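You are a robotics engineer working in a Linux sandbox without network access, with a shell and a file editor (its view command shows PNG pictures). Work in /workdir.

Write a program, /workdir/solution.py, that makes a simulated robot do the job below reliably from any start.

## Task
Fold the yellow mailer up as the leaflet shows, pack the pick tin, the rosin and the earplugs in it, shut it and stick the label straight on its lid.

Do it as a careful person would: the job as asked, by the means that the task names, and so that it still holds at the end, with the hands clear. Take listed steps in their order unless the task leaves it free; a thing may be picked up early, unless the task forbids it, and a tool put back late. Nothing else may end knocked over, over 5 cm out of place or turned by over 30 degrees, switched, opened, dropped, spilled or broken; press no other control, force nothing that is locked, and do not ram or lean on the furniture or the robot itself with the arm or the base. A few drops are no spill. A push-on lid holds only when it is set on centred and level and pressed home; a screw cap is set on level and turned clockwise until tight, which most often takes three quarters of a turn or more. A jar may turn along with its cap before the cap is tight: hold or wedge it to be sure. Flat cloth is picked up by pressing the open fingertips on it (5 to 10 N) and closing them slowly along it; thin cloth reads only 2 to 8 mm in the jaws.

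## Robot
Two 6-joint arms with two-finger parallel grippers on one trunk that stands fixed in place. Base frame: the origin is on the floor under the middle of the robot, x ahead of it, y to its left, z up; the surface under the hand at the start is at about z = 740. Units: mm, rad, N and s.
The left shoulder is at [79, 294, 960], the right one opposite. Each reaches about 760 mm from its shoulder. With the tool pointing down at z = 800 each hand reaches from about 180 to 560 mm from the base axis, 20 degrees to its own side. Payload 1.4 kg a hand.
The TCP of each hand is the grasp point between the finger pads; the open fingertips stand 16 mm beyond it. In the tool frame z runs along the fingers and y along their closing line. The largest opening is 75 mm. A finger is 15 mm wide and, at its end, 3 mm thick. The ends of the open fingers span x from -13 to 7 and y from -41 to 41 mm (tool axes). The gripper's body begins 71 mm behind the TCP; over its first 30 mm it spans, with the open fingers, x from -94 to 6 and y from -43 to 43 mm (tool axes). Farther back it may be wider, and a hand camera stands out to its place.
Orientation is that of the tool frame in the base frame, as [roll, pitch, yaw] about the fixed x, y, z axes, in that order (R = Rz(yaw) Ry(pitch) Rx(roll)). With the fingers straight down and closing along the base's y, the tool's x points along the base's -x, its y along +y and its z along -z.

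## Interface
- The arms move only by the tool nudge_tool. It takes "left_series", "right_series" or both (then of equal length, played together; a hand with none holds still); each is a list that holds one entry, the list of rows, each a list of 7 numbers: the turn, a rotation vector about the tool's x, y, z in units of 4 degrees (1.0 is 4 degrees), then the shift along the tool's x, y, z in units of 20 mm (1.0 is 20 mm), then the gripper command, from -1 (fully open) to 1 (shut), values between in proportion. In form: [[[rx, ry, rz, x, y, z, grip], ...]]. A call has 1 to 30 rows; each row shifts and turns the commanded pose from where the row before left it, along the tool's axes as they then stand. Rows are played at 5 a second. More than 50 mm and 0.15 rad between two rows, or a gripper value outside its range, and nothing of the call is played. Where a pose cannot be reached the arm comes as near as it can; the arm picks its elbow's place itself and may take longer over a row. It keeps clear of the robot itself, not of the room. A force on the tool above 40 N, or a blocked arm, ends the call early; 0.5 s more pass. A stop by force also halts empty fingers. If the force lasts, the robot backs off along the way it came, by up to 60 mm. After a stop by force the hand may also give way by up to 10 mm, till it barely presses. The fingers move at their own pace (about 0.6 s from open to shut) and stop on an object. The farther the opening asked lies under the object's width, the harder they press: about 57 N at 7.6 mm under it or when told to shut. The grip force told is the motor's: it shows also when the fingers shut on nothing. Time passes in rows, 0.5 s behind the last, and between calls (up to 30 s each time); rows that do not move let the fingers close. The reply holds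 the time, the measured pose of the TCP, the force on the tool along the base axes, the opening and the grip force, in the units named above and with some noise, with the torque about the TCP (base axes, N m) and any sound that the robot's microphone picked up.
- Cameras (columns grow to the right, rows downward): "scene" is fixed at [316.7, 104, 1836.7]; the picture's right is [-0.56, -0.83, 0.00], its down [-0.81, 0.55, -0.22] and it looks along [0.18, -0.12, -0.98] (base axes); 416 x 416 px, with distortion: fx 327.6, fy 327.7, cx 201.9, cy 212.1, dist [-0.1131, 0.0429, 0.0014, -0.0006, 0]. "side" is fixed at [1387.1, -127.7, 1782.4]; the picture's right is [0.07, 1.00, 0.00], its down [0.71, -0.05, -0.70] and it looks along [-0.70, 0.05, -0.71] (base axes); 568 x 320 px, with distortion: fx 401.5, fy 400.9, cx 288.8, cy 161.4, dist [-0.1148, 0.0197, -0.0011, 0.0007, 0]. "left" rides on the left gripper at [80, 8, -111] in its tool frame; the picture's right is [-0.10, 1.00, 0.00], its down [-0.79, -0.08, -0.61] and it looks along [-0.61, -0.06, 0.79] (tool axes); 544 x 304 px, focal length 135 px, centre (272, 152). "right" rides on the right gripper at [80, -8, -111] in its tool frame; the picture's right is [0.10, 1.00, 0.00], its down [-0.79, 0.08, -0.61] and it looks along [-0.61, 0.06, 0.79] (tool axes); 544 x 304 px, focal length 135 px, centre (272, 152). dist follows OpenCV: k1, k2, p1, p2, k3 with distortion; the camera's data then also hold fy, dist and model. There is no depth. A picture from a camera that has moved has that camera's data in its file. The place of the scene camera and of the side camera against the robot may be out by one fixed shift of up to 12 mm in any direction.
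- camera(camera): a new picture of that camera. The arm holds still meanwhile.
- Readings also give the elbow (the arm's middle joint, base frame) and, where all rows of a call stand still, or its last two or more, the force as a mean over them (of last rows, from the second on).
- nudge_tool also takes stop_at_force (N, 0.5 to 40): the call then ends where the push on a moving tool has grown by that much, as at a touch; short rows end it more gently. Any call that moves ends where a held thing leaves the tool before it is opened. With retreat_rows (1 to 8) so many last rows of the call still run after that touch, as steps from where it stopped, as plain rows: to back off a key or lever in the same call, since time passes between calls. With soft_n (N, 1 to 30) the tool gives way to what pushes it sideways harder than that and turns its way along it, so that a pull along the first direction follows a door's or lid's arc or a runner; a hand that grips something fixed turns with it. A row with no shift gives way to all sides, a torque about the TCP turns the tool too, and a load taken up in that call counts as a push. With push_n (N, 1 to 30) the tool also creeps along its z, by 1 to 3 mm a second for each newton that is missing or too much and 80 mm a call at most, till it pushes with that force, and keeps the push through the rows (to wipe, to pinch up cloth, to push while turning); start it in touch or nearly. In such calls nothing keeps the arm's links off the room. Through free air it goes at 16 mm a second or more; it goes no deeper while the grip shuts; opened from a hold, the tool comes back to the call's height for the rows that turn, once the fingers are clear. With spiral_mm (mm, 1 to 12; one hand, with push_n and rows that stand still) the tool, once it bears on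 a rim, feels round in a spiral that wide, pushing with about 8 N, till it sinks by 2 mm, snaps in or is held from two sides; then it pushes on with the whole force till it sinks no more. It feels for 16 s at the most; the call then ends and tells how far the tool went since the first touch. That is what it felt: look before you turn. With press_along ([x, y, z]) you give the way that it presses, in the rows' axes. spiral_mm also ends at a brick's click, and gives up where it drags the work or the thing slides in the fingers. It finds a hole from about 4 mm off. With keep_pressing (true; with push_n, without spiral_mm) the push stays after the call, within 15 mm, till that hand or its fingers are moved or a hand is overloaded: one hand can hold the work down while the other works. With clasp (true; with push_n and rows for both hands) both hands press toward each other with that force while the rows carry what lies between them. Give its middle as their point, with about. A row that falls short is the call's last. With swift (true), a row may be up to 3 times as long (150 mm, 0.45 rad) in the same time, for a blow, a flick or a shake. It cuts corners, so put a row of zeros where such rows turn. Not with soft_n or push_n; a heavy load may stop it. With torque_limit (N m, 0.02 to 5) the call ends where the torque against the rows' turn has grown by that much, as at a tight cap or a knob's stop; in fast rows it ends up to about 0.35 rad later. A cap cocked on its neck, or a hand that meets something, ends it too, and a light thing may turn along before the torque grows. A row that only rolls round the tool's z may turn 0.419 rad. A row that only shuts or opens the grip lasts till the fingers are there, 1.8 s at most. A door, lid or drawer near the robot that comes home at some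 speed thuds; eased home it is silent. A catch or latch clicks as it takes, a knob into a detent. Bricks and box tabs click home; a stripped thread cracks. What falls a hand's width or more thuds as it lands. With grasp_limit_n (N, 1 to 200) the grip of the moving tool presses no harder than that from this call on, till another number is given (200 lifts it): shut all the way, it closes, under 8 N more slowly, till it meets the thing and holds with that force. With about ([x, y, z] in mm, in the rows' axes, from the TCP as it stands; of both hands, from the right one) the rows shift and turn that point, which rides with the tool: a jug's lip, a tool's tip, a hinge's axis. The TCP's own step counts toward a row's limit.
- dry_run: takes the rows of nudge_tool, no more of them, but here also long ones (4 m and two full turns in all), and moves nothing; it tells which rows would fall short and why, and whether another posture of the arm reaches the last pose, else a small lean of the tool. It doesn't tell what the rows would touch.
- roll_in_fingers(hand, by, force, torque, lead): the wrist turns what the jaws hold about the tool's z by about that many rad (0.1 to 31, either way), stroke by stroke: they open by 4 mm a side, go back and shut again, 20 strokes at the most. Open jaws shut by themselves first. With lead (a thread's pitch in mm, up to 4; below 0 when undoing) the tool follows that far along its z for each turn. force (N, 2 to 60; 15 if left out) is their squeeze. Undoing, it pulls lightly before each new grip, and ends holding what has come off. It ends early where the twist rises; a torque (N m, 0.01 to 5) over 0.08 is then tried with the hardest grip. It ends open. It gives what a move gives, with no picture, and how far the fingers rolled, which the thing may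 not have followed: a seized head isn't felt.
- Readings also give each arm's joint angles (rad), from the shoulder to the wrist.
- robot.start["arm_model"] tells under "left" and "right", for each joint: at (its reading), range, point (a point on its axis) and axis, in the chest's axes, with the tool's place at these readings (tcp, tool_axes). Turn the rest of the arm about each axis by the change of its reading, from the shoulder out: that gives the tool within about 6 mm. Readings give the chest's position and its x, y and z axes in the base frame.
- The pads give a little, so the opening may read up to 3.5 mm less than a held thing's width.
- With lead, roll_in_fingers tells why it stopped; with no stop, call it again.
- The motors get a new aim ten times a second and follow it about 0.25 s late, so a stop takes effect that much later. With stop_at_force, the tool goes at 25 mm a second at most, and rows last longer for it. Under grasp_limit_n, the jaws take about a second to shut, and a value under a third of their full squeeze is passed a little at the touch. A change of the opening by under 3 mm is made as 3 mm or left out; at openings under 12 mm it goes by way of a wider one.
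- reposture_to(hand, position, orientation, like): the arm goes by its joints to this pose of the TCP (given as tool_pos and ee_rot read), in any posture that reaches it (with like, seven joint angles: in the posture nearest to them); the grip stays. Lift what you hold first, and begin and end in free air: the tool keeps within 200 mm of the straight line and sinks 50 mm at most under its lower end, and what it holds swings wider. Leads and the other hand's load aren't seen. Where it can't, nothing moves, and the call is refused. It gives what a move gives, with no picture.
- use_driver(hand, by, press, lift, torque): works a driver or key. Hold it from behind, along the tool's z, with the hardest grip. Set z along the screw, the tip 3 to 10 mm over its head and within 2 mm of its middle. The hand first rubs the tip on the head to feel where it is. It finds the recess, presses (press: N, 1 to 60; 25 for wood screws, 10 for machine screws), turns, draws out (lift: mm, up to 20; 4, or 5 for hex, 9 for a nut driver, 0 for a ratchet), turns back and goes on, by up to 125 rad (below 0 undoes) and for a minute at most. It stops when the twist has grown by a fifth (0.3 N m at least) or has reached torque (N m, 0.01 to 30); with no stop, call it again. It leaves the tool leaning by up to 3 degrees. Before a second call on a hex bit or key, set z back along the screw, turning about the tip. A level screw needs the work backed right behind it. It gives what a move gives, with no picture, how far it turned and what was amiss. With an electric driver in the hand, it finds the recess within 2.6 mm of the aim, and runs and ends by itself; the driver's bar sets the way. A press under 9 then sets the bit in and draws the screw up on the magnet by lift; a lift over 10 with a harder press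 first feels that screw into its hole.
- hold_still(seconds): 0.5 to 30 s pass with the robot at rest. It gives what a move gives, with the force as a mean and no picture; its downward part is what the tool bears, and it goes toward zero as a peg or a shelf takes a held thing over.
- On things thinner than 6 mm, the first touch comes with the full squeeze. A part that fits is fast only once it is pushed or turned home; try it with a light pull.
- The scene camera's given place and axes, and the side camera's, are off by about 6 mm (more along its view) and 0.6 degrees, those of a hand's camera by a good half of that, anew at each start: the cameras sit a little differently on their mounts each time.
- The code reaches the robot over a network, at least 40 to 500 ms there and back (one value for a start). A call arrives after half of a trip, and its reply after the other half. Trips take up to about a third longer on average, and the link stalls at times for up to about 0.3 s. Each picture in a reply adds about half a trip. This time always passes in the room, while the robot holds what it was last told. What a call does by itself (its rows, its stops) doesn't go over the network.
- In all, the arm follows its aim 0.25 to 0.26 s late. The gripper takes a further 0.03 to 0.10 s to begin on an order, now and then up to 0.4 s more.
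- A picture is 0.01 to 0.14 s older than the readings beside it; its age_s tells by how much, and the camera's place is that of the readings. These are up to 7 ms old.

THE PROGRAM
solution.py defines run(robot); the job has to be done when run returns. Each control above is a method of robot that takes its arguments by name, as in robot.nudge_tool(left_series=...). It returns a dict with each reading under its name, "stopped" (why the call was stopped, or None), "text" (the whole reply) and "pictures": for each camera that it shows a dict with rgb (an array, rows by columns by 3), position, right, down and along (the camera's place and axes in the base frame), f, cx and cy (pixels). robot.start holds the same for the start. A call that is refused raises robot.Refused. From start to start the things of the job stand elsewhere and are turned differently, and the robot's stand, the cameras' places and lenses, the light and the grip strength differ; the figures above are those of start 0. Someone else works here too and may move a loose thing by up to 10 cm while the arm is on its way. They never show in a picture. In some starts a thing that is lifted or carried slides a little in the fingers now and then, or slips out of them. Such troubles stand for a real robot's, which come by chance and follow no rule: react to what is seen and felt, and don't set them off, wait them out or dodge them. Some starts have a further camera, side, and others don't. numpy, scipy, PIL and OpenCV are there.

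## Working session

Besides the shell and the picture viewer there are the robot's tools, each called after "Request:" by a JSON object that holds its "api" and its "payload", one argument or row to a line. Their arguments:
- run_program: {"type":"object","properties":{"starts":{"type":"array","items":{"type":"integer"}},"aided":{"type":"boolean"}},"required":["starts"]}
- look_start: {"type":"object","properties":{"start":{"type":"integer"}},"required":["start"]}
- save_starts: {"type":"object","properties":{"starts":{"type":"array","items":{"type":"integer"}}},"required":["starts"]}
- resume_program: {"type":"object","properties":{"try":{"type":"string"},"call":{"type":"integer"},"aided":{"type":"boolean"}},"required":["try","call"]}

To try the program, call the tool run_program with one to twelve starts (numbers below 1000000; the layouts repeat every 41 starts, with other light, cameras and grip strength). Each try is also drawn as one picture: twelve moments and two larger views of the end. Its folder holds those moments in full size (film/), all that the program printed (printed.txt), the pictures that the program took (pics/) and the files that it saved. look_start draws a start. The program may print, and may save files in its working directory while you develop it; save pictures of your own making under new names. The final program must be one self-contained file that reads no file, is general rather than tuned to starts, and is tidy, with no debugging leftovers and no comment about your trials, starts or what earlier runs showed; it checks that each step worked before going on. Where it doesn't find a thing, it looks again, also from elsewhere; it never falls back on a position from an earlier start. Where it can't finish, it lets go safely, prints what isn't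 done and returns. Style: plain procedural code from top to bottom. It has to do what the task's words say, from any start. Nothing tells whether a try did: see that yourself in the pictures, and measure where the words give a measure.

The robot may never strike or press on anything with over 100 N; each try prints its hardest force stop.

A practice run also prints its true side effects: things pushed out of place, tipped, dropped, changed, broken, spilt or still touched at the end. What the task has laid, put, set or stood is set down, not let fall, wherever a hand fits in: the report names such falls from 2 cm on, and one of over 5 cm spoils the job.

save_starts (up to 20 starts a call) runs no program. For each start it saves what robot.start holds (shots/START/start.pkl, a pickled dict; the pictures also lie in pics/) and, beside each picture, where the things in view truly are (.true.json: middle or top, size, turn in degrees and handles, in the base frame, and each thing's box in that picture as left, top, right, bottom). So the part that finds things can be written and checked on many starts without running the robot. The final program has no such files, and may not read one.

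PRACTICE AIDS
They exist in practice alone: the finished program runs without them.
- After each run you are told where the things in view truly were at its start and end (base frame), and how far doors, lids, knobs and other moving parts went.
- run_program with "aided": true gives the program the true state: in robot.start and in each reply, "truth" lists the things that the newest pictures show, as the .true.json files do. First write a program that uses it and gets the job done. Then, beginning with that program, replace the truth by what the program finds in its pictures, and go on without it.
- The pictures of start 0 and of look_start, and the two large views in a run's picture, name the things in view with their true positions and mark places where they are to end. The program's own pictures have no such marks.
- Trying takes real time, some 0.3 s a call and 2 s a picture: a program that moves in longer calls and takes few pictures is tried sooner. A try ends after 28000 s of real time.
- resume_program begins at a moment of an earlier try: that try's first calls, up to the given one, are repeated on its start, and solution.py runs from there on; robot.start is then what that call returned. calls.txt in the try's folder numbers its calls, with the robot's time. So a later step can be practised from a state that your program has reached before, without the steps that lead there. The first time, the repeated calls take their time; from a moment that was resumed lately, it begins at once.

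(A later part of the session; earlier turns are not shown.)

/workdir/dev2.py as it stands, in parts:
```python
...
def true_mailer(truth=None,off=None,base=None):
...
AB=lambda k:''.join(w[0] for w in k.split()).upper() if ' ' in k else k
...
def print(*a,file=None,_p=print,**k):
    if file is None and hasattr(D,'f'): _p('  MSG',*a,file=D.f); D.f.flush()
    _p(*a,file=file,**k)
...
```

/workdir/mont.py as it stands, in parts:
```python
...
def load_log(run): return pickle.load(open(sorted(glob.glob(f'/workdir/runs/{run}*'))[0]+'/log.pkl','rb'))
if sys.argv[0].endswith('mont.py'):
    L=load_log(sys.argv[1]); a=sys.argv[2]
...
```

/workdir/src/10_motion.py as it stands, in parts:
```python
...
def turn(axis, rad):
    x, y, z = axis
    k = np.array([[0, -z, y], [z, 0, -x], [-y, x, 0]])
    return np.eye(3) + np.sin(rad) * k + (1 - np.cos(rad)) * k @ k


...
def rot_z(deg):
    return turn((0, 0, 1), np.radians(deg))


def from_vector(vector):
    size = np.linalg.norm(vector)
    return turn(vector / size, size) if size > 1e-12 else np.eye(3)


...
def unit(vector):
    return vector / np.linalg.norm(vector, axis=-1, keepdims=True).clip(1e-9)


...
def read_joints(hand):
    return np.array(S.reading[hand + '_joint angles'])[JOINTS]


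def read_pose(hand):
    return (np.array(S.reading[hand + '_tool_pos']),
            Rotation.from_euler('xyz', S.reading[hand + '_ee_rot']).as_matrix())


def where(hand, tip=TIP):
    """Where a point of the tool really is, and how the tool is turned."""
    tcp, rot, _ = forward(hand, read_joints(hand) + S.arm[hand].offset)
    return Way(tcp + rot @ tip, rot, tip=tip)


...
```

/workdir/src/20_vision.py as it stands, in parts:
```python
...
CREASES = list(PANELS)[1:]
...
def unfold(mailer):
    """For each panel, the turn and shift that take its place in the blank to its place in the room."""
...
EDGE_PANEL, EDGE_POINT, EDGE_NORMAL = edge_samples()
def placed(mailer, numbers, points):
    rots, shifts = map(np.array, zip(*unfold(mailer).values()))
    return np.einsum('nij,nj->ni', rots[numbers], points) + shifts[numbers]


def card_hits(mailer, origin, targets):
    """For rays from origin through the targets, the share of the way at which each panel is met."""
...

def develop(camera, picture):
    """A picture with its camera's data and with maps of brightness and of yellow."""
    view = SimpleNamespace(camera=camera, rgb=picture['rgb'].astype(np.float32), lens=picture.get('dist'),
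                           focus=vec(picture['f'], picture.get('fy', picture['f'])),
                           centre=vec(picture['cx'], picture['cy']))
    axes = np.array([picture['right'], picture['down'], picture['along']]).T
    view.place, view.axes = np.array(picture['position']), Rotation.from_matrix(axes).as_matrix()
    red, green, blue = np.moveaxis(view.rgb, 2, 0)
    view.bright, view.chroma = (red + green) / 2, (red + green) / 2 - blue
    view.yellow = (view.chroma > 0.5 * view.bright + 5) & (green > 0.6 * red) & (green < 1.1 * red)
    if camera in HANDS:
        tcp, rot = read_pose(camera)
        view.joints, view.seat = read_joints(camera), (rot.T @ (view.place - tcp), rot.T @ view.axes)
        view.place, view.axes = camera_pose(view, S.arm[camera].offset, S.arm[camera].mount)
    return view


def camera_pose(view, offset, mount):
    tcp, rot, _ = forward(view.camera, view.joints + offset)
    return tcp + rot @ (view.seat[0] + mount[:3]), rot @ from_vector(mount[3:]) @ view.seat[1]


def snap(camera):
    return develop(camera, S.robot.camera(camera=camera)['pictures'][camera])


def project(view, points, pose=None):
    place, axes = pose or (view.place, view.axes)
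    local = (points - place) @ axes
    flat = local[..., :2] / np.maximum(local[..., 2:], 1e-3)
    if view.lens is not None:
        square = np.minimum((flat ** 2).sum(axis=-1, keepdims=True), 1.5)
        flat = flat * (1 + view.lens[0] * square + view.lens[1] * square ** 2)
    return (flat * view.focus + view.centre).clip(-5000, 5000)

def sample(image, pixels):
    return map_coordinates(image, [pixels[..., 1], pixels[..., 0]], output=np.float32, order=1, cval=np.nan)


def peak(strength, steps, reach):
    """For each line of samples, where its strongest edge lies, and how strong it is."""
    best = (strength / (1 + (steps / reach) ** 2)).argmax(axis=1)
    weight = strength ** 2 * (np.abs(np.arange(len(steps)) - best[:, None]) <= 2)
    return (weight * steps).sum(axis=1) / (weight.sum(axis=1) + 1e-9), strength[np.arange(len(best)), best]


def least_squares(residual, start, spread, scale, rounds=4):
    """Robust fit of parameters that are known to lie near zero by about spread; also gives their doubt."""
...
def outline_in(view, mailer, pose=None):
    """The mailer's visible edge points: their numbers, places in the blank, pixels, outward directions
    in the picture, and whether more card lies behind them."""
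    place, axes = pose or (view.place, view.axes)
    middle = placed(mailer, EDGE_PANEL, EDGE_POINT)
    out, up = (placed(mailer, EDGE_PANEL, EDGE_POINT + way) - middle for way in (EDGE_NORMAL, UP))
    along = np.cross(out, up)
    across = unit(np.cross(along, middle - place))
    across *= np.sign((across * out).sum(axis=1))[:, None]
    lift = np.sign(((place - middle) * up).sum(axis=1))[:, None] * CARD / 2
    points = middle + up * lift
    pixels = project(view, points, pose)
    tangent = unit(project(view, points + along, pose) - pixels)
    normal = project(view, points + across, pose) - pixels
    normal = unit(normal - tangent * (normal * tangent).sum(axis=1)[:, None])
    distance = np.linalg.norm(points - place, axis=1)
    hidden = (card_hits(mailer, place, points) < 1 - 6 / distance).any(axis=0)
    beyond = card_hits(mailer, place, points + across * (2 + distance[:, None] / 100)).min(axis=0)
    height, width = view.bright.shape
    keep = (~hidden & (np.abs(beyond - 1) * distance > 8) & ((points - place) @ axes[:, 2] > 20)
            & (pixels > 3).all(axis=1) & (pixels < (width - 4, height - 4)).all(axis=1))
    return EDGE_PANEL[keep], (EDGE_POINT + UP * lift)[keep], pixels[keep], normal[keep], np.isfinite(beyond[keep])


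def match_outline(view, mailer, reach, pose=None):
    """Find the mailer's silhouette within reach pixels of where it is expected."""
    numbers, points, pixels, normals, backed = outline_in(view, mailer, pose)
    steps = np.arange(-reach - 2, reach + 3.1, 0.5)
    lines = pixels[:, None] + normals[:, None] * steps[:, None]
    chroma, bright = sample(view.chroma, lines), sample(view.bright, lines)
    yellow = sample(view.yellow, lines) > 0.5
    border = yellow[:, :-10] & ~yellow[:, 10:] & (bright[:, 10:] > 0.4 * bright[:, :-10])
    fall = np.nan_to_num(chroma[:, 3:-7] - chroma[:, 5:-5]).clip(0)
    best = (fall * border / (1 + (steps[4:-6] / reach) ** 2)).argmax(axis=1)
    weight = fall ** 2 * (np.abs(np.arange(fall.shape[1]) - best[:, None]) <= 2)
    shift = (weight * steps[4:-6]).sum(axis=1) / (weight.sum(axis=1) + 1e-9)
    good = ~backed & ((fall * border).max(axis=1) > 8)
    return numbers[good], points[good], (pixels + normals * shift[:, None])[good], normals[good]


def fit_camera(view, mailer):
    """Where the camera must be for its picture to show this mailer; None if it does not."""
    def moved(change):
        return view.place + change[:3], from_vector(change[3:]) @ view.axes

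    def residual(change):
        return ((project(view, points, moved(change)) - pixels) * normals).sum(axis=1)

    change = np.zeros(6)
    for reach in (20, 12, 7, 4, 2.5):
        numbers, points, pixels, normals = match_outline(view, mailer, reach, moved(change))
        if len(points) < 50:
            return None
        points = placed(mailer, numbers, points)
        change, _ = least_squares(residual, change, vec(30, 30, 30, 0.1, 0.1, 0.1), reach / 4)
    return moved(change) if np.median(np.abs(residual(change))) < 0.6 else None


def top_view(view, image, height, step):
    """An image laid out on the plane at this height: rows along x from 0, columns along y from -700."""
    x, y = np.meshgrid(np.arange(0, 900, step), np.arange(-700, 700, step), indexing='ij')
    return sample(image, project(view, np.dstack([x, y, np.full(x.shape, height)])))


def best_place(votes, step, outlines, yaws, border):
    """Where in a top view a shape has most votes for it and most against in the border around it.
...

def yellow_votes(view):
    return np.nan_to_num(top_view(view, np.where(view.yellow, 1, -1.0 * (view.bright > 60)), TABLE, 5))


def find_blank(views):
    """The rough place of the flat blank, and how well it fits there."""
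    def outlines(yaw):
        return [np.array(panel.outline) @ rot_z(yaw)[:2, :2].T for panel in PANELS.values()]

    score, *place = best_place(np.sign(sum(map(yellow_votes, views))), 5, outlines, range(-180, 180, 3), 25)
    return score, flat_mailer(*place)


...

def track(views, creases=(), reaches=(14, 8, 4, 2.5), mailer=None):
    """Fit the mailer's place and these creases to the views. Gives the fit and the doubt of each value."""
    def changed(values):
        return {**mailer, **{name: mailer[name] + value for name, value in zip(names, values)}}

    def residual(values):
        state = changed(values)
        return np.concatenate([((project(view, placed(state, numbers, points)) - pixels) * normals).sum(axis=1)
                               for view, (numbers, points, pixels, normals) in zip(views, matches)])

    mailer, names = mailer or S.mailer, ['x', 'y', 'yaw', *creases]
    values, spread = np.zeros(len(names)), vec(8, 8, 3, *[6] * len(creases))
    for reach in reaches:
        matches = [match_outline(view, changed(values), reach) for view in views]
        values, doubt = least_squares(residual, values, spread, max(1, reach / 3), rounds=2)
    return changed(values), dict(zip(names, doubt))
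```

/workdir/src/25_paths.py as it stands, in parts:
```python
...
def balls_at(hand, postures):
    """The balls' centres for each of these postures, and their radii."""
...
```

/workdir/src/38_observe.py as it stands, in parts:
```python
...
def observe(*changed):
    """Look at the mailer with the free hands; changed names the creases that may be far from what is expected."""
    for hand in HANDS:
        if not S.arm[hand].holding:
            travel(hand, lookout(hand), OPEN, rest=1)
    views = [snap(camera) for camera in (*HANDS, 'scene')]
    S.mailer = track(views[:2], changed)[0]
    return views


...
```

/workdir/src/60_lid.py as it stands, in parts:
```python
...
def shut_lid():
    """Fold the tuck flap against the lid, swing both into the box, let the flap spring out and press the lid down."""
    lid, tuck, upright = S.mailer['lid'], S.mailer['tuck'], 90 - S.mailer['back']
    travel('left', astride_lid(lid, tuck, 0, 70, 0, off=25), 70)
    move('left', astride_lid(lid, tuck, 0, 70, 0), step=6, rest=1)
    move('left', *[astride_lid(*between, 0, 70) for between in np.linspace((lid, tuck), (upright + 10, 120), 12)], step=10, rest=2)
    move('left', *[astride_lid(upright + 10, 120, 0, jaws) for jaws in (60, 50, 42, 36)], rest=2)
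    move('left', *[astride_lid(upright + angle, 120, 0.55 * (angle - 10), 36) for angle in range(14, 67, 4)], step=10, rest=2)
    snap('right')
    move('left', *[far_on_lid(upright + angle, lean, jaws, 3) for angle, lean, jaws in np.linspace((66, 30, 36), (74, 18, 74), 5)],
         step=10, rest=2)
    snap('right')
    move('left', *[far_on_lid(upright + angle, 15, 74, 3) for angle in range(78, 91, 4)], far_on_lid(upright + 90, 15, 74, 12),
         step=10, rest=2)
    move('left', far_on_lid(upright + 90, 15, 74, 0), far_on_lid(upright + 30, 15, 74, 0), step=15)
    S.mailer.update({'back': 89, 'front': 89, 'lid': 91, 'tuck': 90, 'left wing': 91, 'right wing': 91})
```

View /workdir/v/m.png

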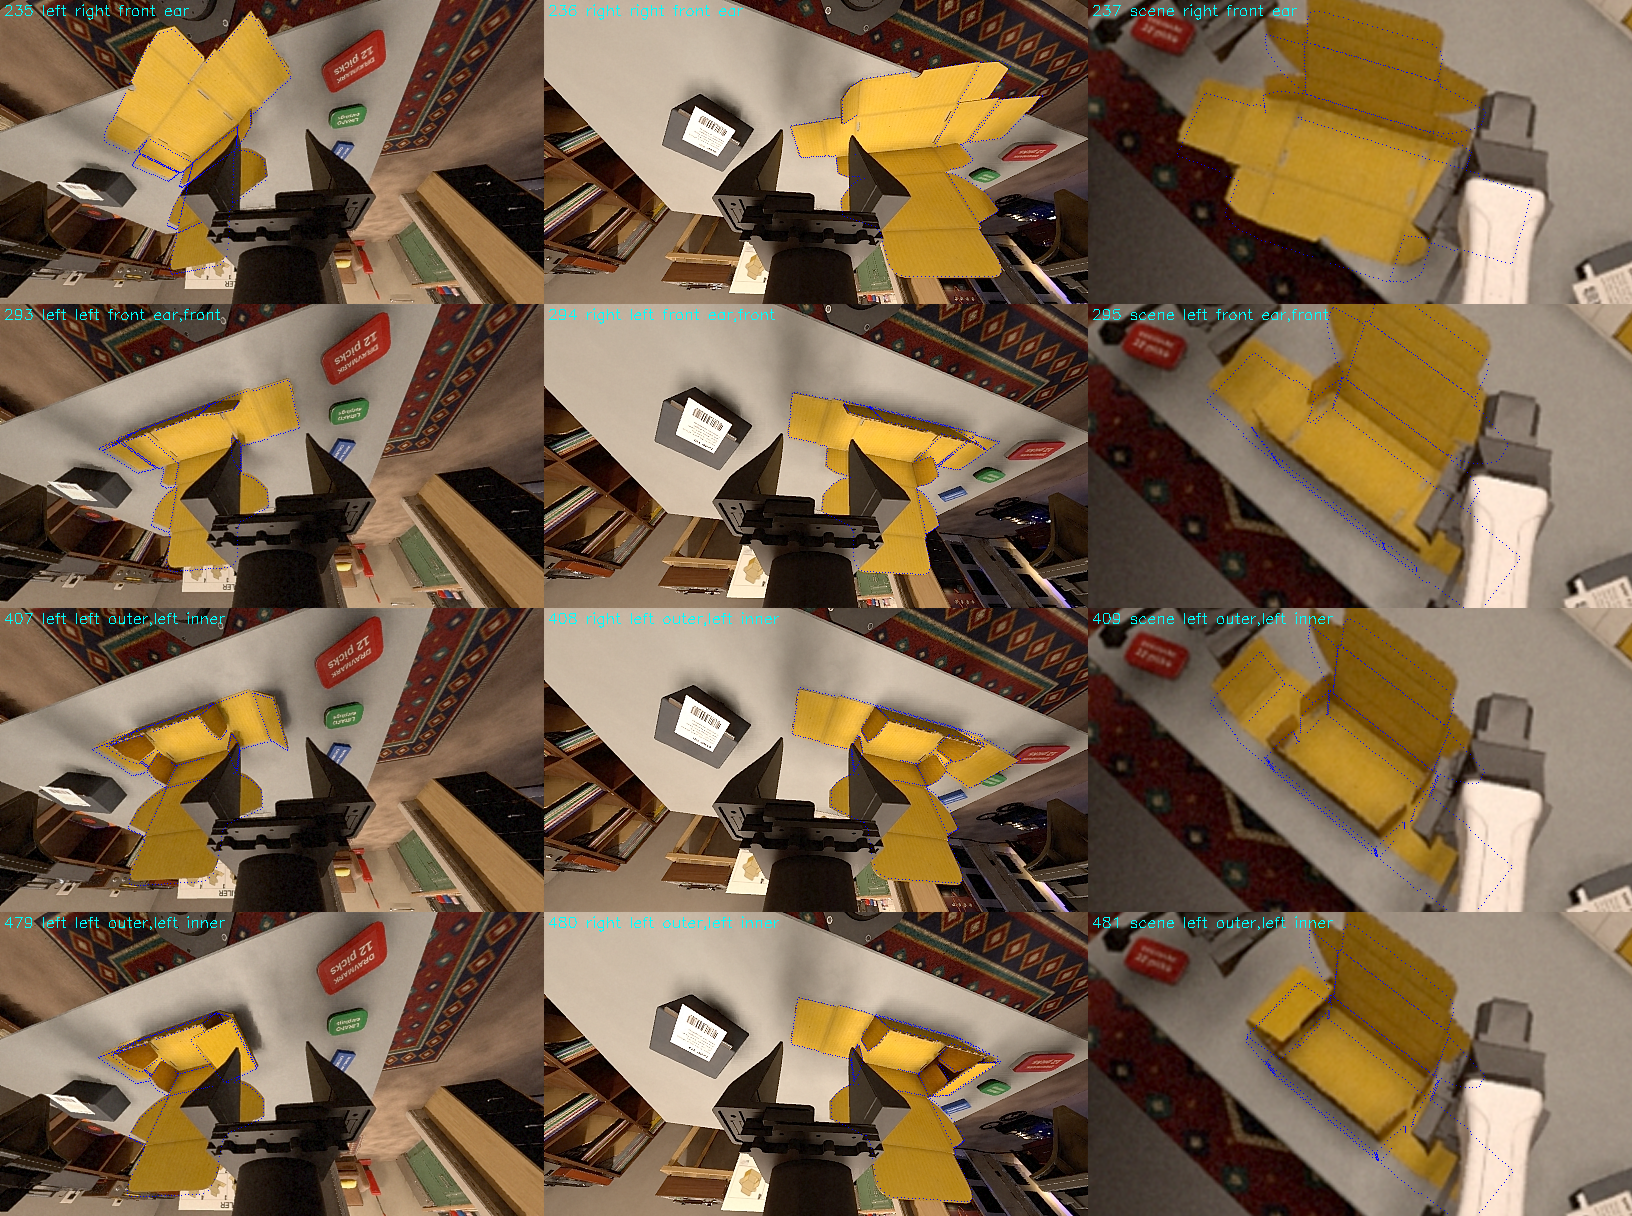

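```bash
cd /workdir; cp -r src v/src_079; python - <<'E'
s=open('src/20_vision.py').read()
old=s[s.index("def match_outline"):s.index("def fit_camera")]
new='''def match_outline(view, mailer, reach, pose=None):
    """Find the mailer's edges within reach pixels of where they are expected: the silhouette by the end of
    the yellow and, from near by, edges in front of more card by the change of shade."""
    numbers, points, pixels, normals, backed = outline_in(view, mailer, pose)
    steps = np.arange(-reach - 2, reach + 3.1, 0.5)
    lines = pixels[:, None] + normals[:, None] * steps[:, None]
    chroma, bright = sample(view.chroma, lines), sample(view.bright, lines)
    yellow = sample(view.yellow, lines) > 0.5
    border = yellow[:, :-10] & ~yellow[:, 10:] & (bright[:, 10:] > 0.4 * bright[:, :-10])
    fall = np.nan_to_num(chroma[:, 3:-7] - chroma[:, 5:-5]).clip(0)
    shade = np.nan_to_num(np.abs(bright[:, 3:-7] - bright[:, 5:-5])) * (reach < 5)
    shift, strength = peak(np.where(backed[:, None], shade * (yellow[:, :-10] & yellow[:, 10:]), fall * border),
                           steps[4:-6], reach)
    good = strength > 8
    return numbers[good], points[good], (pixels + normals * shift[:, None])[good], normals[good]


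'''
s=s.replace(old,new).replace("(green > 0.6 * red) & (green < 1.1 * red)","(green > 0.55 * red) & (green < 1.1 * red)")
s=s.replace('''    if camera in HANDS:
        tcp, rot = read_pose(camera)''','''    view.votes = np.where(view.yellow, 1, -1.0 * (view.bright > 60))   # what is dark may be a finger in front of card
    if camera in HANDS:
        tcp, rot = read_pose(camera)''')
old=s[s.index("def yellow_votes"):s.index("def find_blank")]
s=s.replace(old,'').replace("    score, *place = best_place(np.sign(sum(map(yellow_votes, views))), 5, outlines, range(-180, 180, 3), 25)",
"    votes = sum(np.nan_to_num(top_view(view, view.votes, TABLE, 5)) for view in views)\n    score, *place = best_place(np.sign(votes), 5, outlines, range(-180, 180, 3), 25)")
s=s[:s.index("def track(")]+'''def search_place(views, mailer):
    """The mailer moved to where most of its card falls on yellow."""
    local = placed({**mailer, 'x': 0, 'y': 0, 'yaw': 0}, EDGE_PANEL[::3], (EDGE_POINT - 4 * EDGE_NORMAL)[::3])
    start = best = vec(mailer['x'], mailer['y'], mailer['yaw'])
    for step, count in ((18, 7), (5, 3)):
        shifts, turns = np.arange(-count, count + 1) * step, np.arange(-count, count + 1) * step / 4
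        places = best + np.array(list(itertools.product(shifts, shifts, turns)))
        points = np.tile([local @ rot_z(best[2] + angle).T for angle in turns], (len(shifts) ** 2, 1, 1))
        points += (places * (1, 1, 0))[:, None]
        scores = -np.linalg.norm((places - start) * (1, 1, 3), axis=1) / 3000
        for view in views:
            votes = np.pad(cv2.GaussianBlur(view.votes, (0, 0), step / 5), 1)
            pixels = (project(view, points) + 1.5).astype(int).clip(0, np.array(votes.shape[::-1]) - 1)
            scores += votes[pixels[..., 1], pixels[..., 0]].mean(axis=1) / len(views)
        best = places[scores.argmax()]
    return {**mailer, **dict(zip(('x', 'y', 'yaw'), best))}


def misfits(view, states):
    """For each state of the mailer, how many pixels do not fit it: yellow ones beside the card, others
    on it, and ones of another shade than the rest of their panel. Only where the states differ is looked."""
    points = np.array([placed(state, EDGE_PANEL, EDGE_POINT) for state in states])
    moving = np.ptp(points, axis=0).max(axis=1) > 1
    region = np.zeros(view.bright.shape, np.uint8)
    cv2.fillConvexPoly(region, cv2.convexHull(project(view, points[:, moving]).reshape(-1, 2).astype(np.int32)), 1)
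    rows, columns = np.nonzero(cv2.dilate(region, np.ones((9, 9))) & (view.votes != 0))
    stride = len(rows) // 1200 + 1
    rows, columns = rows[::stride], columns[::stride]
    rays = np.column_stack([(np.column_stack([columns, rows]) - view.centre) / view.focus, np.ones(len(rows))])
    yellow, shade, counts = view.yellow[rows, columns], np.log(view.bright[rows, columns]), []
    for state in states:
        hits = card_hits(state, view.place, view.place + rays @ view.axes.T)
        panels = np.where(np.isfinite(hits.min(axis=0)), hits.argmin(axis=0), -1)
        counts.append(np.sum((panels >= 0) != yellow, dtype=float))
        for panel in np.unique(panels[yellow & (panels >= 0)]):
            own = shade[yellow & (panels == panel)]
            counts[-1] += (np.abs(own - np.median(own)) / 0.3).clip(0, 1).sum()
    return stride * np.array(counts)


def bent(mailer, name, angle):
    """The mailer with a crease at this angle. An inner wall shares a sharp bend with its rim."""
    if name.endswith('inner'):
        rim = 0.69 * max(0, angle - 50)
        return {**mailer, name: angle - rim, name.replace('inner', 'rim'): rim}
    return {**mailer, name: angle}


def search_creases(views, mailer, names):
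    """The mailer with these creases at the angles that fit the views best."""
    def angles(name):
        return np.arange(0, 181 if name.endswith('inner') else 111, 6 if len(names) == 1 else 11)

    states = [mailer]
    for name in names:
        states = [bent(state, name, angle) for state in states for angle in angles(name)]
    costs = sum(misfits(view, [mailer] + states) for view in views)
    costs[0] -= 20
    return ([mailer] + states)[costs.argmin()]


def refine(views, mailer, creases):
    """Fit the mailer's place and these creases to the edges in the views."""
    def changed(values):
        return {**mailer, **{name: mailer[name] + value for name, value in zip(names, values)}}

    def residual(values):
        state = changed(values)
        return np.concatenate([((project(view, placed(state, numbers, points)) - pixels) * normals).sum(axis=1)
                               for view, (numbers, points, pixels, normals) in zip(views, matches)])

    names = ['x', 'y', 'yaw', *creases]
    values, spread = np.zeros(len(names)), vec(8, 8, 3, *[4] * len(creases))
    for reach in (8, 4, 2.5):
        matches = [match_outline(view, changed(values), reach) for view in views]
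        values, _ = least_squares(residual, values, spread, max(1, reach / 3), rounds=2)
    return changed(values)


def track(views, mailer, changed):
    """The mailer as the views show it, and the share of its edge that lies on yellow.
    changed names the creases that may be far from what is expected."""
    loose = [name for name in CREASES if name in changed or name in ('front', 'back', 'lid') and mailer['back'] > 30]
    loose = [name for name in loose if name in changed or mailer[name] > 30 or name == 'lid']
    mailer = refine(views, search_place(views, mailer), ())
    for _ in range(2 * bool(changed)):
        before, mailer = mailer, search_creases(views, mailer, changed)
        if mailer is before:
            break
        mailer = refine(views, search_place(views, mailer), changed)
    mailer = refine(views, mailer, loose)
    points = placed(mailer, EDGE_PANEL, EDGE_POINT - 5 * EDGE_NORMAL)
    votes = np.concatenate([sample(view.votes, project(view, points)) for view in views])
    return mailer, np.sum(votes > 0.5) / (np.sum(np.abs(votes) > 0.5) + 20)
'''
open('src/20_vision.py','w').write(s)
E
cat > tk.py <<'E'
"""tk.py runs..: tracker on logged observe pairs; prints errors"""
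exec(open('/workdir/mont.py').read().split("if sys.argv[0]")[0])
def pairs(run):
    L=load_log(run)
    for a,b in zip(L,L[1:]):
        if a['cam']=='left' and b['cam']=='right' and b['n']==a['n']+1 and a['off'] is not None and a['by'] in('observe','<listcomp>'):
            vs=[]
            for e in (a,b): S.reading=e['reading']; S.arm=e['arm']; vs.append(develop(e['cam'],e['pic']))
            c=next((e for e in L if e['n']==b['n']+1),b)
            yield a,b,vs,true_mailer(c['truth'],c['off'],c['mailer'])
if sys.argv[0].endswith('tk.py'):
  rng=np.random.default_rng(0); J=float(os.environ.get('J',0))
  for run in [os.path.basename(r) for p in sys.argv[1:] for r in sorted(glob.glob(f'/workdir/runs/{p}*'))]:
    out=[]; t0=time.time()
    for a,b,vs,m in pairs(run):
        ks=[k for k in a['tag'].split(',') if k]; m0=dict(a['mailer'])
        if J: m0['x']+=rng.uniform(-J,J); m0['y']+=rng.uniform(-J,J); m0['yaw']+=rng.uniform(-J,J)/5
        f,q=track(vs,m0,ks)
        g=lambda m,k:m[k]+(m[k.replace('inner','rim')] if 'inner' in k else 0)
        out.append(f"{a['n']}:{q:.2f} "*1+' '.join(f'{AB(k)}{g(f,k)-g(m,k):+.0f}' for k in m if 'rim' not in k and (abs(g(f,k)-g(m,k))>(3 if k in'xy' else 1.5 if k=='yaw' else 5)) and not(k=='left wing' and k not in ks)))
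    if out: print(run,f'{(time.time()-t0)/len(out):.1f}s',' | '.join(o.strip() for o in out),file=sys.stdout)
E
python tk.py 079_start26 079_start3 079_start12
```

```text
079_start26 1.3s 123:0.94 | 137:0.92 | 153:0.92 | 178:0.92 | 196:0.92 | 209:0.92 | 235:0.92 | 250:0.92 | 263:0.92 | 278:0.90 | 293:0.89 front-7 LFE+72 | 308:0.86 | 324:0.89 | 339:0.88 | 354:0.80 | 367:0.79 | 380:0.79 | 407:0.77 | 429:0.80 | 479:0.78 y+28 yaw-2 LO+37 LI+67 | 506:0.76 LBE-6 LI-9 | 532:0.76 x+27 y-14 yaw+17 lid+13 RO+76 RI-18 | 546:0.77 | 564:0.78 x+26 y-10 yaw+16 lid+13 RO+73 RI-43 | 578:0.81
079_start3 0.7s 136:0.96 | 153:0.93 | 169:0.94 | 183:0.94 | 207:0.94 | 223:0.95 | 239:0.94 | 265:0.95 | 283:0.95 | 296:0.94 LFE+6 | 309:0.93 | 321:0.94 | 334:0.93 x-3
079_start12 1.2s 109:0.94 | 125:0.92 | 150:0.91 LBE-7 | 166:0.92 | 179:0.91 | 204:0.91 RFE-14 | 213:0.93 front-7 RFE-6 | 222:0.93 x-4 front-8 RFE-5 | 231:0.93 front-7 RFE-5 | 240:0.92 front-9 RFE-6 | 249:0.92 front-9 RFE-6
```

```bash
cd /workdir; cat > tkv.py <<'E'
exec(open('/workdir/tk.py').read().split("if sys.argv[0].endswith('tk.py')")[0])
sel=[]
for arg in sys.argv[1:]:
    run,ns=arg.split(':')
    for a,b,vs,m in pairs(run):
        if str(a['n']) in ns.split(','):
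            ks=[k for k in a['tag'].split(',') if k]; p=search_place(vs,a['mailer']); f,q=track(vs,a['mailer'],ks); print(a['n'],'exp',state(a['mailer'],ks),'search',state(p,ks),'fit',state(f,ks),'true',state(m,ks),'misfit fit/true',sum(misfits(v,[f,m]) for v in vs),file=sys.stdout)
            for e in (a,b): e['fit']=f; sel.append(e)
Ts=[]
for e in sel:
    S.reading=e['reading']; S.arm=e['arm']; v=develop(e['cam'],e['pic']); u=project(v,vec(e['fit']['x'],e['fit']['y'],790)); k=1.7; M=np.float32([[k,0,200-k*u[0]],[0,k,170-k*u[1]]])
    im=(255*(e['pic']['rgb']/255)**.75).astype('u1'); im[v.votes==0]//=3; im=cv2.warpAffine(im,M,(400,380),flags=cv2.INTER_CUBIC)
    for w in outline_in(v,e['fit'])[2]@M[:,:2].T+M[:,2]: cv2.circle(im,(int(w[0]+.5),int(w[1]+.5)),0,(0,0,255))
    for w in match_outline(v,e['fit'],2.5)[2]@M[:,:2].T+M[:,2]: cv2.circle(im,(int(w[0]+.5),int(w[1]+.5)),0,(255,0,0))
    cv2.putText(im,f"{e['n']} {e['tag']}",(3,15),0,.5,(0,255,255)); Ts.append(im)
while len(Ts)%4: Ts.append(Ts[0]*0)
cv2.imwrite('/workdir/v/m.png',np.vstack([np.hstack(Ts[i:i+4]) for i in range(0,len(Ts),4)])[...,::-1])
E
python tkv.py 079_start26:293,479,532,407 079_start12:204,222
```

```text
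293 exp (399,97,7.7) LFE88 front84 search (412,92,3.2) LFE88 front84 fit (408,93,2.8) LFE86 front78 true (408,93,2.7) LFE14 front85 misfit fit/true [10591.2 10018.8]
407 exp (403,105,1.7) LO0 LI45 search (416,128,-2.8) LO0 LI45 fit (404,107,0.7) LO-1 LI45 true (403,106,1.7) LO1 LI52 misfit fit/true [13377.8 13280.2]
479 exp (404,106,1.7) LO90 LI90 search (422,124,-5.3) LO90 LI90 fit (407,134,-0.8) LO88 LI89 true (405,106,1.7) LO51 LI71 misfit fit/true [16724.4 12318. ]
532 exp (404,105,1.7) RO0 RI45 search (401,102,7.4) RO0 RI45 fit (385,106,14.4) RO76 RI-1 true (358,120,-2.3) RO0 RI12 misfit fit/true [25196.6 19350.2]
204 exp (386,23,17.6) RFE45 search (391,18,17.6) RFE45 fit (385,25,16.8) RFE31 true (386,23,17.6) RFE44 misfit fit/true [11828.5 11878.9]
222 exp (386,23,17.6) front0 RFE44 search (386,23,17.6) front0 RFE44 fit (382,24,17.1) front-8 RFE39 true (386,23,17.6) front0 RFE44 misfit fit/true [11937.1 12533.7]
```

View /workdir/v/m.png

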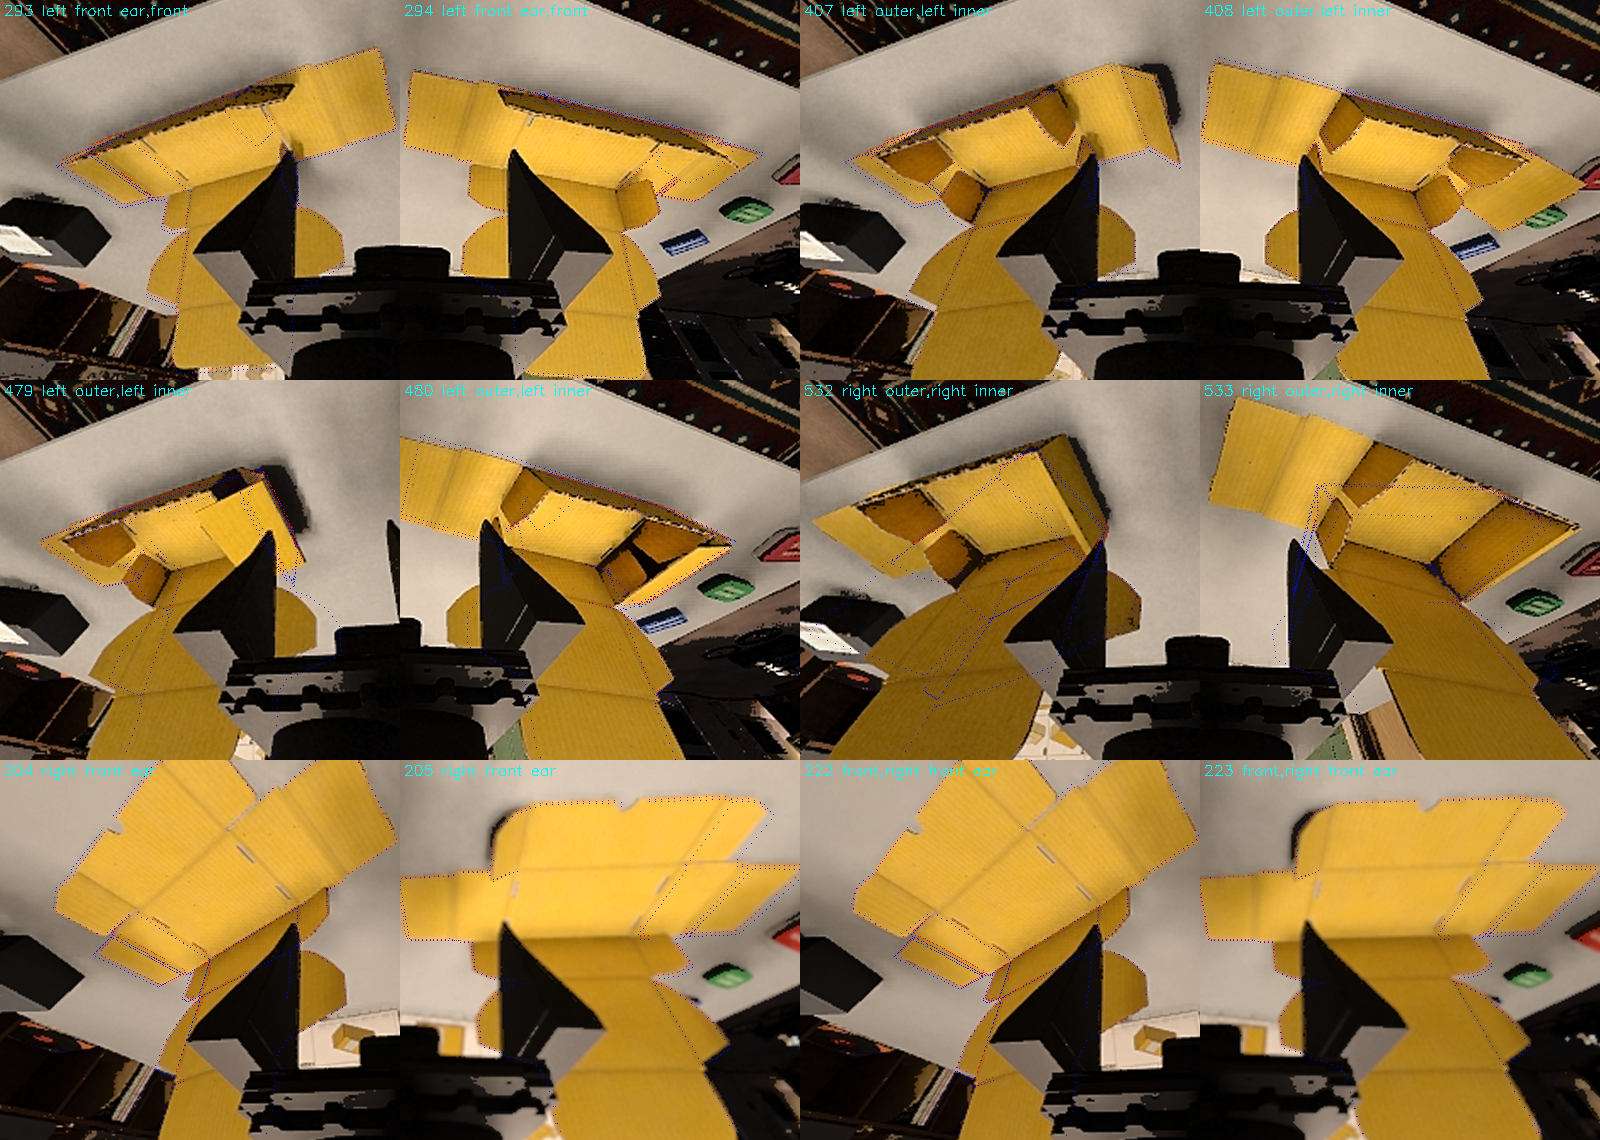

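```bash
cd /workdir; python - <<'E'
s=open('src/20_vision.py').read()
old=s[s.index("def develop("):s.index("def camera_pose")]
new='''def develop(camera, picture):
    """A picture with its camera's data, maps of brightness and yellow, and votes for card (1) or against (-1)."""
    view = SimpleNamespace(camera=camera, rgb=picture['rgb'].astype(np.float32), lens=picture.get('dist'),
                           focus=vec(picture['f'], picture.get('fy', picture['f'])),
                           centre=vec(picture['cx'], picture['cy']))
    axes = np.array([picture['right'], picture['down'], picture['along']]).T
    view.place, view.axes = np.array(picture['position']), Rotation.from_matrix(axes).as_matrix()
    if camera in HANDS:
        tcp, rot = read_pose(camera)
        view.joints, view.seat = read_joints(camera), (rot.T @ (view.place - tcp), rot.T @ view.axes)
        view.place, view.axes = camera_pose(view, S.arm[camera].offset, S.arm[camera].mount)
    red, green, blue = np.moveaxis(view.rgb, 2, 0)
    view.bright, view.chroma = (red + green) / 2, (red + green) / 2 - blue
    view.yellow = (view.chroma > 0.5 * view.bright + 5) & (green > 0.55 * red) & (green < 1.1 * red)
    view.free = ~behind_arms(view) | view.yellow
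    view.votes = np.where(view.yellow, 1, -1.0 * view.free * np.clip(view.bright / 60, 0.3, 1))
    return view


def behind_arms(view):
    """The pixels in which an arm may be."""
    mask = np.zeros(view.bright.shape, np.uint8)
    for hand in HANDS:
        centres, radii = balls_at(hand, read_joints(hand) + S.arm[hand].offset)
        for centre, radius in zip(centres[0], radii + 3):
            sight = centre - view.place
            if sight @ view.axes[:, 2] > radius + 10 and np.linalg.norm(sight) > 3 * radius or radius > 36 > 0 > 1:
                across = radius * unit(np.cross(sight, view.axes[:, 1] + 0.01))
                ring = [centre + turn(unit(sight), angle) @ across for angle in np.arange(0, 6.2, 0.7)]
                cv2.fillConvexPoly(mask, project(view, np.array(ring)).astype(np.int32), 1)
    return mask > 0


'''
s=s.replace(old,new)
s=s.replace(" and np.linalg.norm(sight) > 3 * radius or radius > 36 > 0 > 1:",":")
old=s[s.index("    beyond = card_hits(mailer, place, points + across"):s.index("def match_outline")]
new='''    beyond = card_hits(mailer, place, points + across * (2 + distance[:, None] / 100))
    rots, shifts = (np.array(part)[beyond.argmin(axis=0)] for part in zip(*unfold(mailer).values()))
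    backed = np.isfinite(beyond.min(axis=0))
    joined = backed & (np.abs(((points - shifts) * rots[:, :, 2]).sum(axis=1)) < 10)
    keep = ~hidden & ~joined & ((points - place) @ axes[:, 2] > 20) & (sample(view.free, pixels) > 0.5)
    return EDGE_PANEL[keep], (EDGE_POINT + UP * lift)[keep], pixels[keep], normal[keep], backed[keep]


'''
s=s.replace(old,new)
s=s.replace("border = yellow[:, :-10] & ~yellow[:, 10:] & (bright[:, 10:] > 0.4 * bright[:, :-10])","border = yellow[:, :-10] & ~yellow[:, 10:] & (sample(view.free, lines) > 0.5)[:, 7:-3]")
old=s[s.index("def search_place"):s.index("def misfits")]
new='''def search_place(views, mailer):
    """The mailer moved to where its silhouette has most yellow inside and least outside."""
    start = best = vec(mailer['x'], mailer['y'], mailer['yaw'])
    for step, count in ((20, 6), (6, 3)):
        mailer = {**mailer, **dict(zip(('x', 'y', 'yaw'), best))}
        shifts, turns = np.arange(-count, count + 1) * step, np.arange(-count, count + 1) * step / 4
        places = best + np.array(list(itertools.product(shifts, shifts, turns)))
        scores = -np.linalg.norm((places - start) * (1, 1, 3), axis=1) / 3000
        for view in views:
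            numbers, points, _, normals, backed = (part[::3] for part in outline_in(view, mailer))
            local = placed({**mailer, 'x': 0, 'y': 0, 'yaw': 0}, numbers, points)
            points = np.tile([local @ rot_z(best[2] + angle).T for angle in turns], (len(shifts) ** 2, 1, 1))
            pixels = project(view, points + (places * (1, 1, 0))[:, None])
            votes = np.pad(cv2.GaussianBlur(view.votes, (0, 0), step / 5), 1)
            for side in (-1, 1):
                at = (pixels + side * step / 3 * normals + 1.5).astype(int).clip(0, np.array(votes.shape[::-1]) - 1)
                scores += votes[at[..., 1], at[..., 0]] @ np.where(backed, 0.5, -side) / 400
        best = places[scores.argmax()]
    return {**mailer, **dict(zip(('x', 'y', 'yaw'), best))}


'''
s=s.replace(old,new).replace("& (view.votes != 0))","& view.free & (view.bright > 30))")
old=s[s.index("def search_creases"):]
new='''def search_creases(views, mailer, names):
    """The mailer with these creases at the angles that fit the views best."""
    for name in names:
        states = [bent(mailer, name, angle) for angle in range(0, 181 if name.endswith('inner') else 111, 6)]
        if name.endswith('outer'):
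            states = [bent(state, name.replace('outer', 'inner'), angle)
                      for state in states[:17:2] for angle in range(0, 181, 20)]
        costs = sum(misfits(view, [mailer] + states) for view in views)
        mailer = states[costs[1:].argmin()] if costs[1:].min() < costs[0] - 20 else mailer
    return mailer


def refine(views, mailer, creases):
    """Fit the mailer's place and these creases to the edges in the views; each camera may be a little askew."""
    def changed(values):
        return {**mailer, **{name: mailer[name] + value for name, value in zip(names, values)}}

    def poses(values):
        askew = values[len(names):].reshape(-1, 3)
        return [(view.place, from_vector(vector) @ view.axes) for view, vector in zip(views, askew)]

    def residual(values):
        return np.concatenate([
            ((project(view, placed(changed(values), numbers, points), pose) - pixels) * normals).sum(axis=1)
            for view, pose, (numbers, points, pixels, normals) in zip(views, poses(values), matches)])

    names = ['x', 'y', 'yaw', *creases]
    spread = vec(8, 8, 3, *[4] * len(creases), *[0.001] * 3 * len(views))
    values = np.zeros(len(spread))
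    for reach in (8, 4, 2.5):
        matches = [match_outline(view, changed(values), reach, pose) for view, pose in zip(views, poses(values))]
        values, _ = least_squares(residual, values, spread, max(1, reach / 3), rounds=2)
    return changed(values)


def agreement(views, mailer):
    """The share of the mailer's silhouette that is seen where it should be."""
    seen = expected = 0
    for view in views:
        _, _, pixels, normals, backed = outline_in(view, mailer)
        inside, outside = (sample(view.votes, pixels + side * 3 * normals) for side in (-1, 1))
        seen, expected = seen + np.sum(~backed & (inside > 0) & (outside <= 0)), expected + np.sum(~backed)
    return seen / (expected + 20)


def track(views, mailer, changed):
    """The mailer as the views show it. changed names the creases that may be far from what is expected."""
    mailer = refine(views, search_place(views, mailer), ())
    for _ in range(3):
        before, mailer = mailer, search_creases(views, mailer, changed)
        if mailer is before:
            break
        mailer = refine(views, search_place(views, mailer), ())
    loose = [name for name in (*changed, 'front', 'back') if mailer[name] > 10] + ['lid'] * int(mailer['back'] > 30)
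    return refine(views, mailer, list(dict.fromkeys(loose)))
'''
s=s.replace(old,new)
open('src/20_vision.py','w').write(s)
for f in ('tk.py','tkv.py'):
    s=open(f).read().replace("f,q=track(vs,m0,ks)","f=track(vs,m0,ks); q=agreement(vs,f)").replace("f,q=track(vs,a['mailer'],ks)","f=track(vs,a['mailer'],ks)"); open(f,'w').write(s)
s=open('src/38_observe.py').read().replace("S.mailer = track(views[:2], changed)[0]","S.mailer = track(views[:2], S.mailer, changed)"); open('src/38_observe.py','w').write(s)
E
python tk.py 079_start26 079_start3 079_start12; python tkv.py 079_start26:293,479,532,407 079_start12:204,222
```

```text
079_start26 0.9s 123:0.89 | 137:0.80 | 153:0.84 | 178:0.81 | 196:0.76 | 209:0.81 | 235:0.78 | 250:0.76 | 263:0.82 | 278:0.76 | 293:0.79 LFE-8 | 308:0.70 | 324:0.72 y+3 | 339:0.77 RBE+17 | 354:0.72 y+3 | 367:0.69 | 380:0.76 front-6 | 407:0.72 front-5 | 429:0.73 | 479:0.57 y+24 back-6 LO+39 | 506:0.73 LBE-6 | 532:0.68 y+4 lid+5 | 546:0.77 | 564:0.66 y+4 | 578:0.74 y+3 lid-5
079_start3 0.5s 136:0.91 | 153:0.92 | 169:0.91 | 183:0.91 | 207:0.91 | 223:0.81 | 239:0.87 | 265:0.89 | 283:0.72 | 296:0.70 LFE+6 | 309:0.68 | 321:0.67 | 334:0.72
079_start12 0.6s 109:0.92 | 125:0.87 | 150:0.83 | 166:0.80 | 179:0.79 | 204:0.78 RFE-6 | 213:0.80 | 222:0.76 | 231:0.84 | 240:0.74 | 249:0.78 RFE-5
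293 exp (399,97,7.7) LFE88 front84 search (405,97,2.7) LFE88 front84 fit (408,94,2.9) LFE6 front80 true (408,93,2.7) LFE14 front85 misfit fit/true [8003.2 7701.2]
407 exp (403,105,1.7) LO0 LI45 search (403,105,1.7) LO0 LI45 fit (403,106,1.6) LO0 LI53 true (403,106,1.7) LO1 LI52 misfit fit/true [7185.8 6870.2]
479 exp (404,106,1.7) LO90 LI90 search (404,138,-1.8) LO90 LI90 fit (406,130,0.2) LO90 LI70 true (405,106,1.7) LO51 LI71 misfit fit/true [13169.4 10833.6]
532 exp (404,105,1.7) RO0 RI45 search (358,125,-1.8) RO0 RI45 fit (358,124,-2.1) RO0 RI13 true (358,120,-2.3) RO0 RI12 misfit fit/true [15578.6 18851.6]
204 exp (386,23,17.6) RFE45 search (386,23,16.1) RFE45 fit (386,23,17.0) RFE38 true (386,23,17.6) RFE44 misfit fit/true [9088.4 9053.8]
222 exp (386,23,17.6) front0 RFE44 search (380,23,17.6) front0 RFE44 fit (384,23,16.9) front0 RFE40 true (386,23,17.6) front0 RFE44 misfit fit/true [ 9972.3 10304. ]
```

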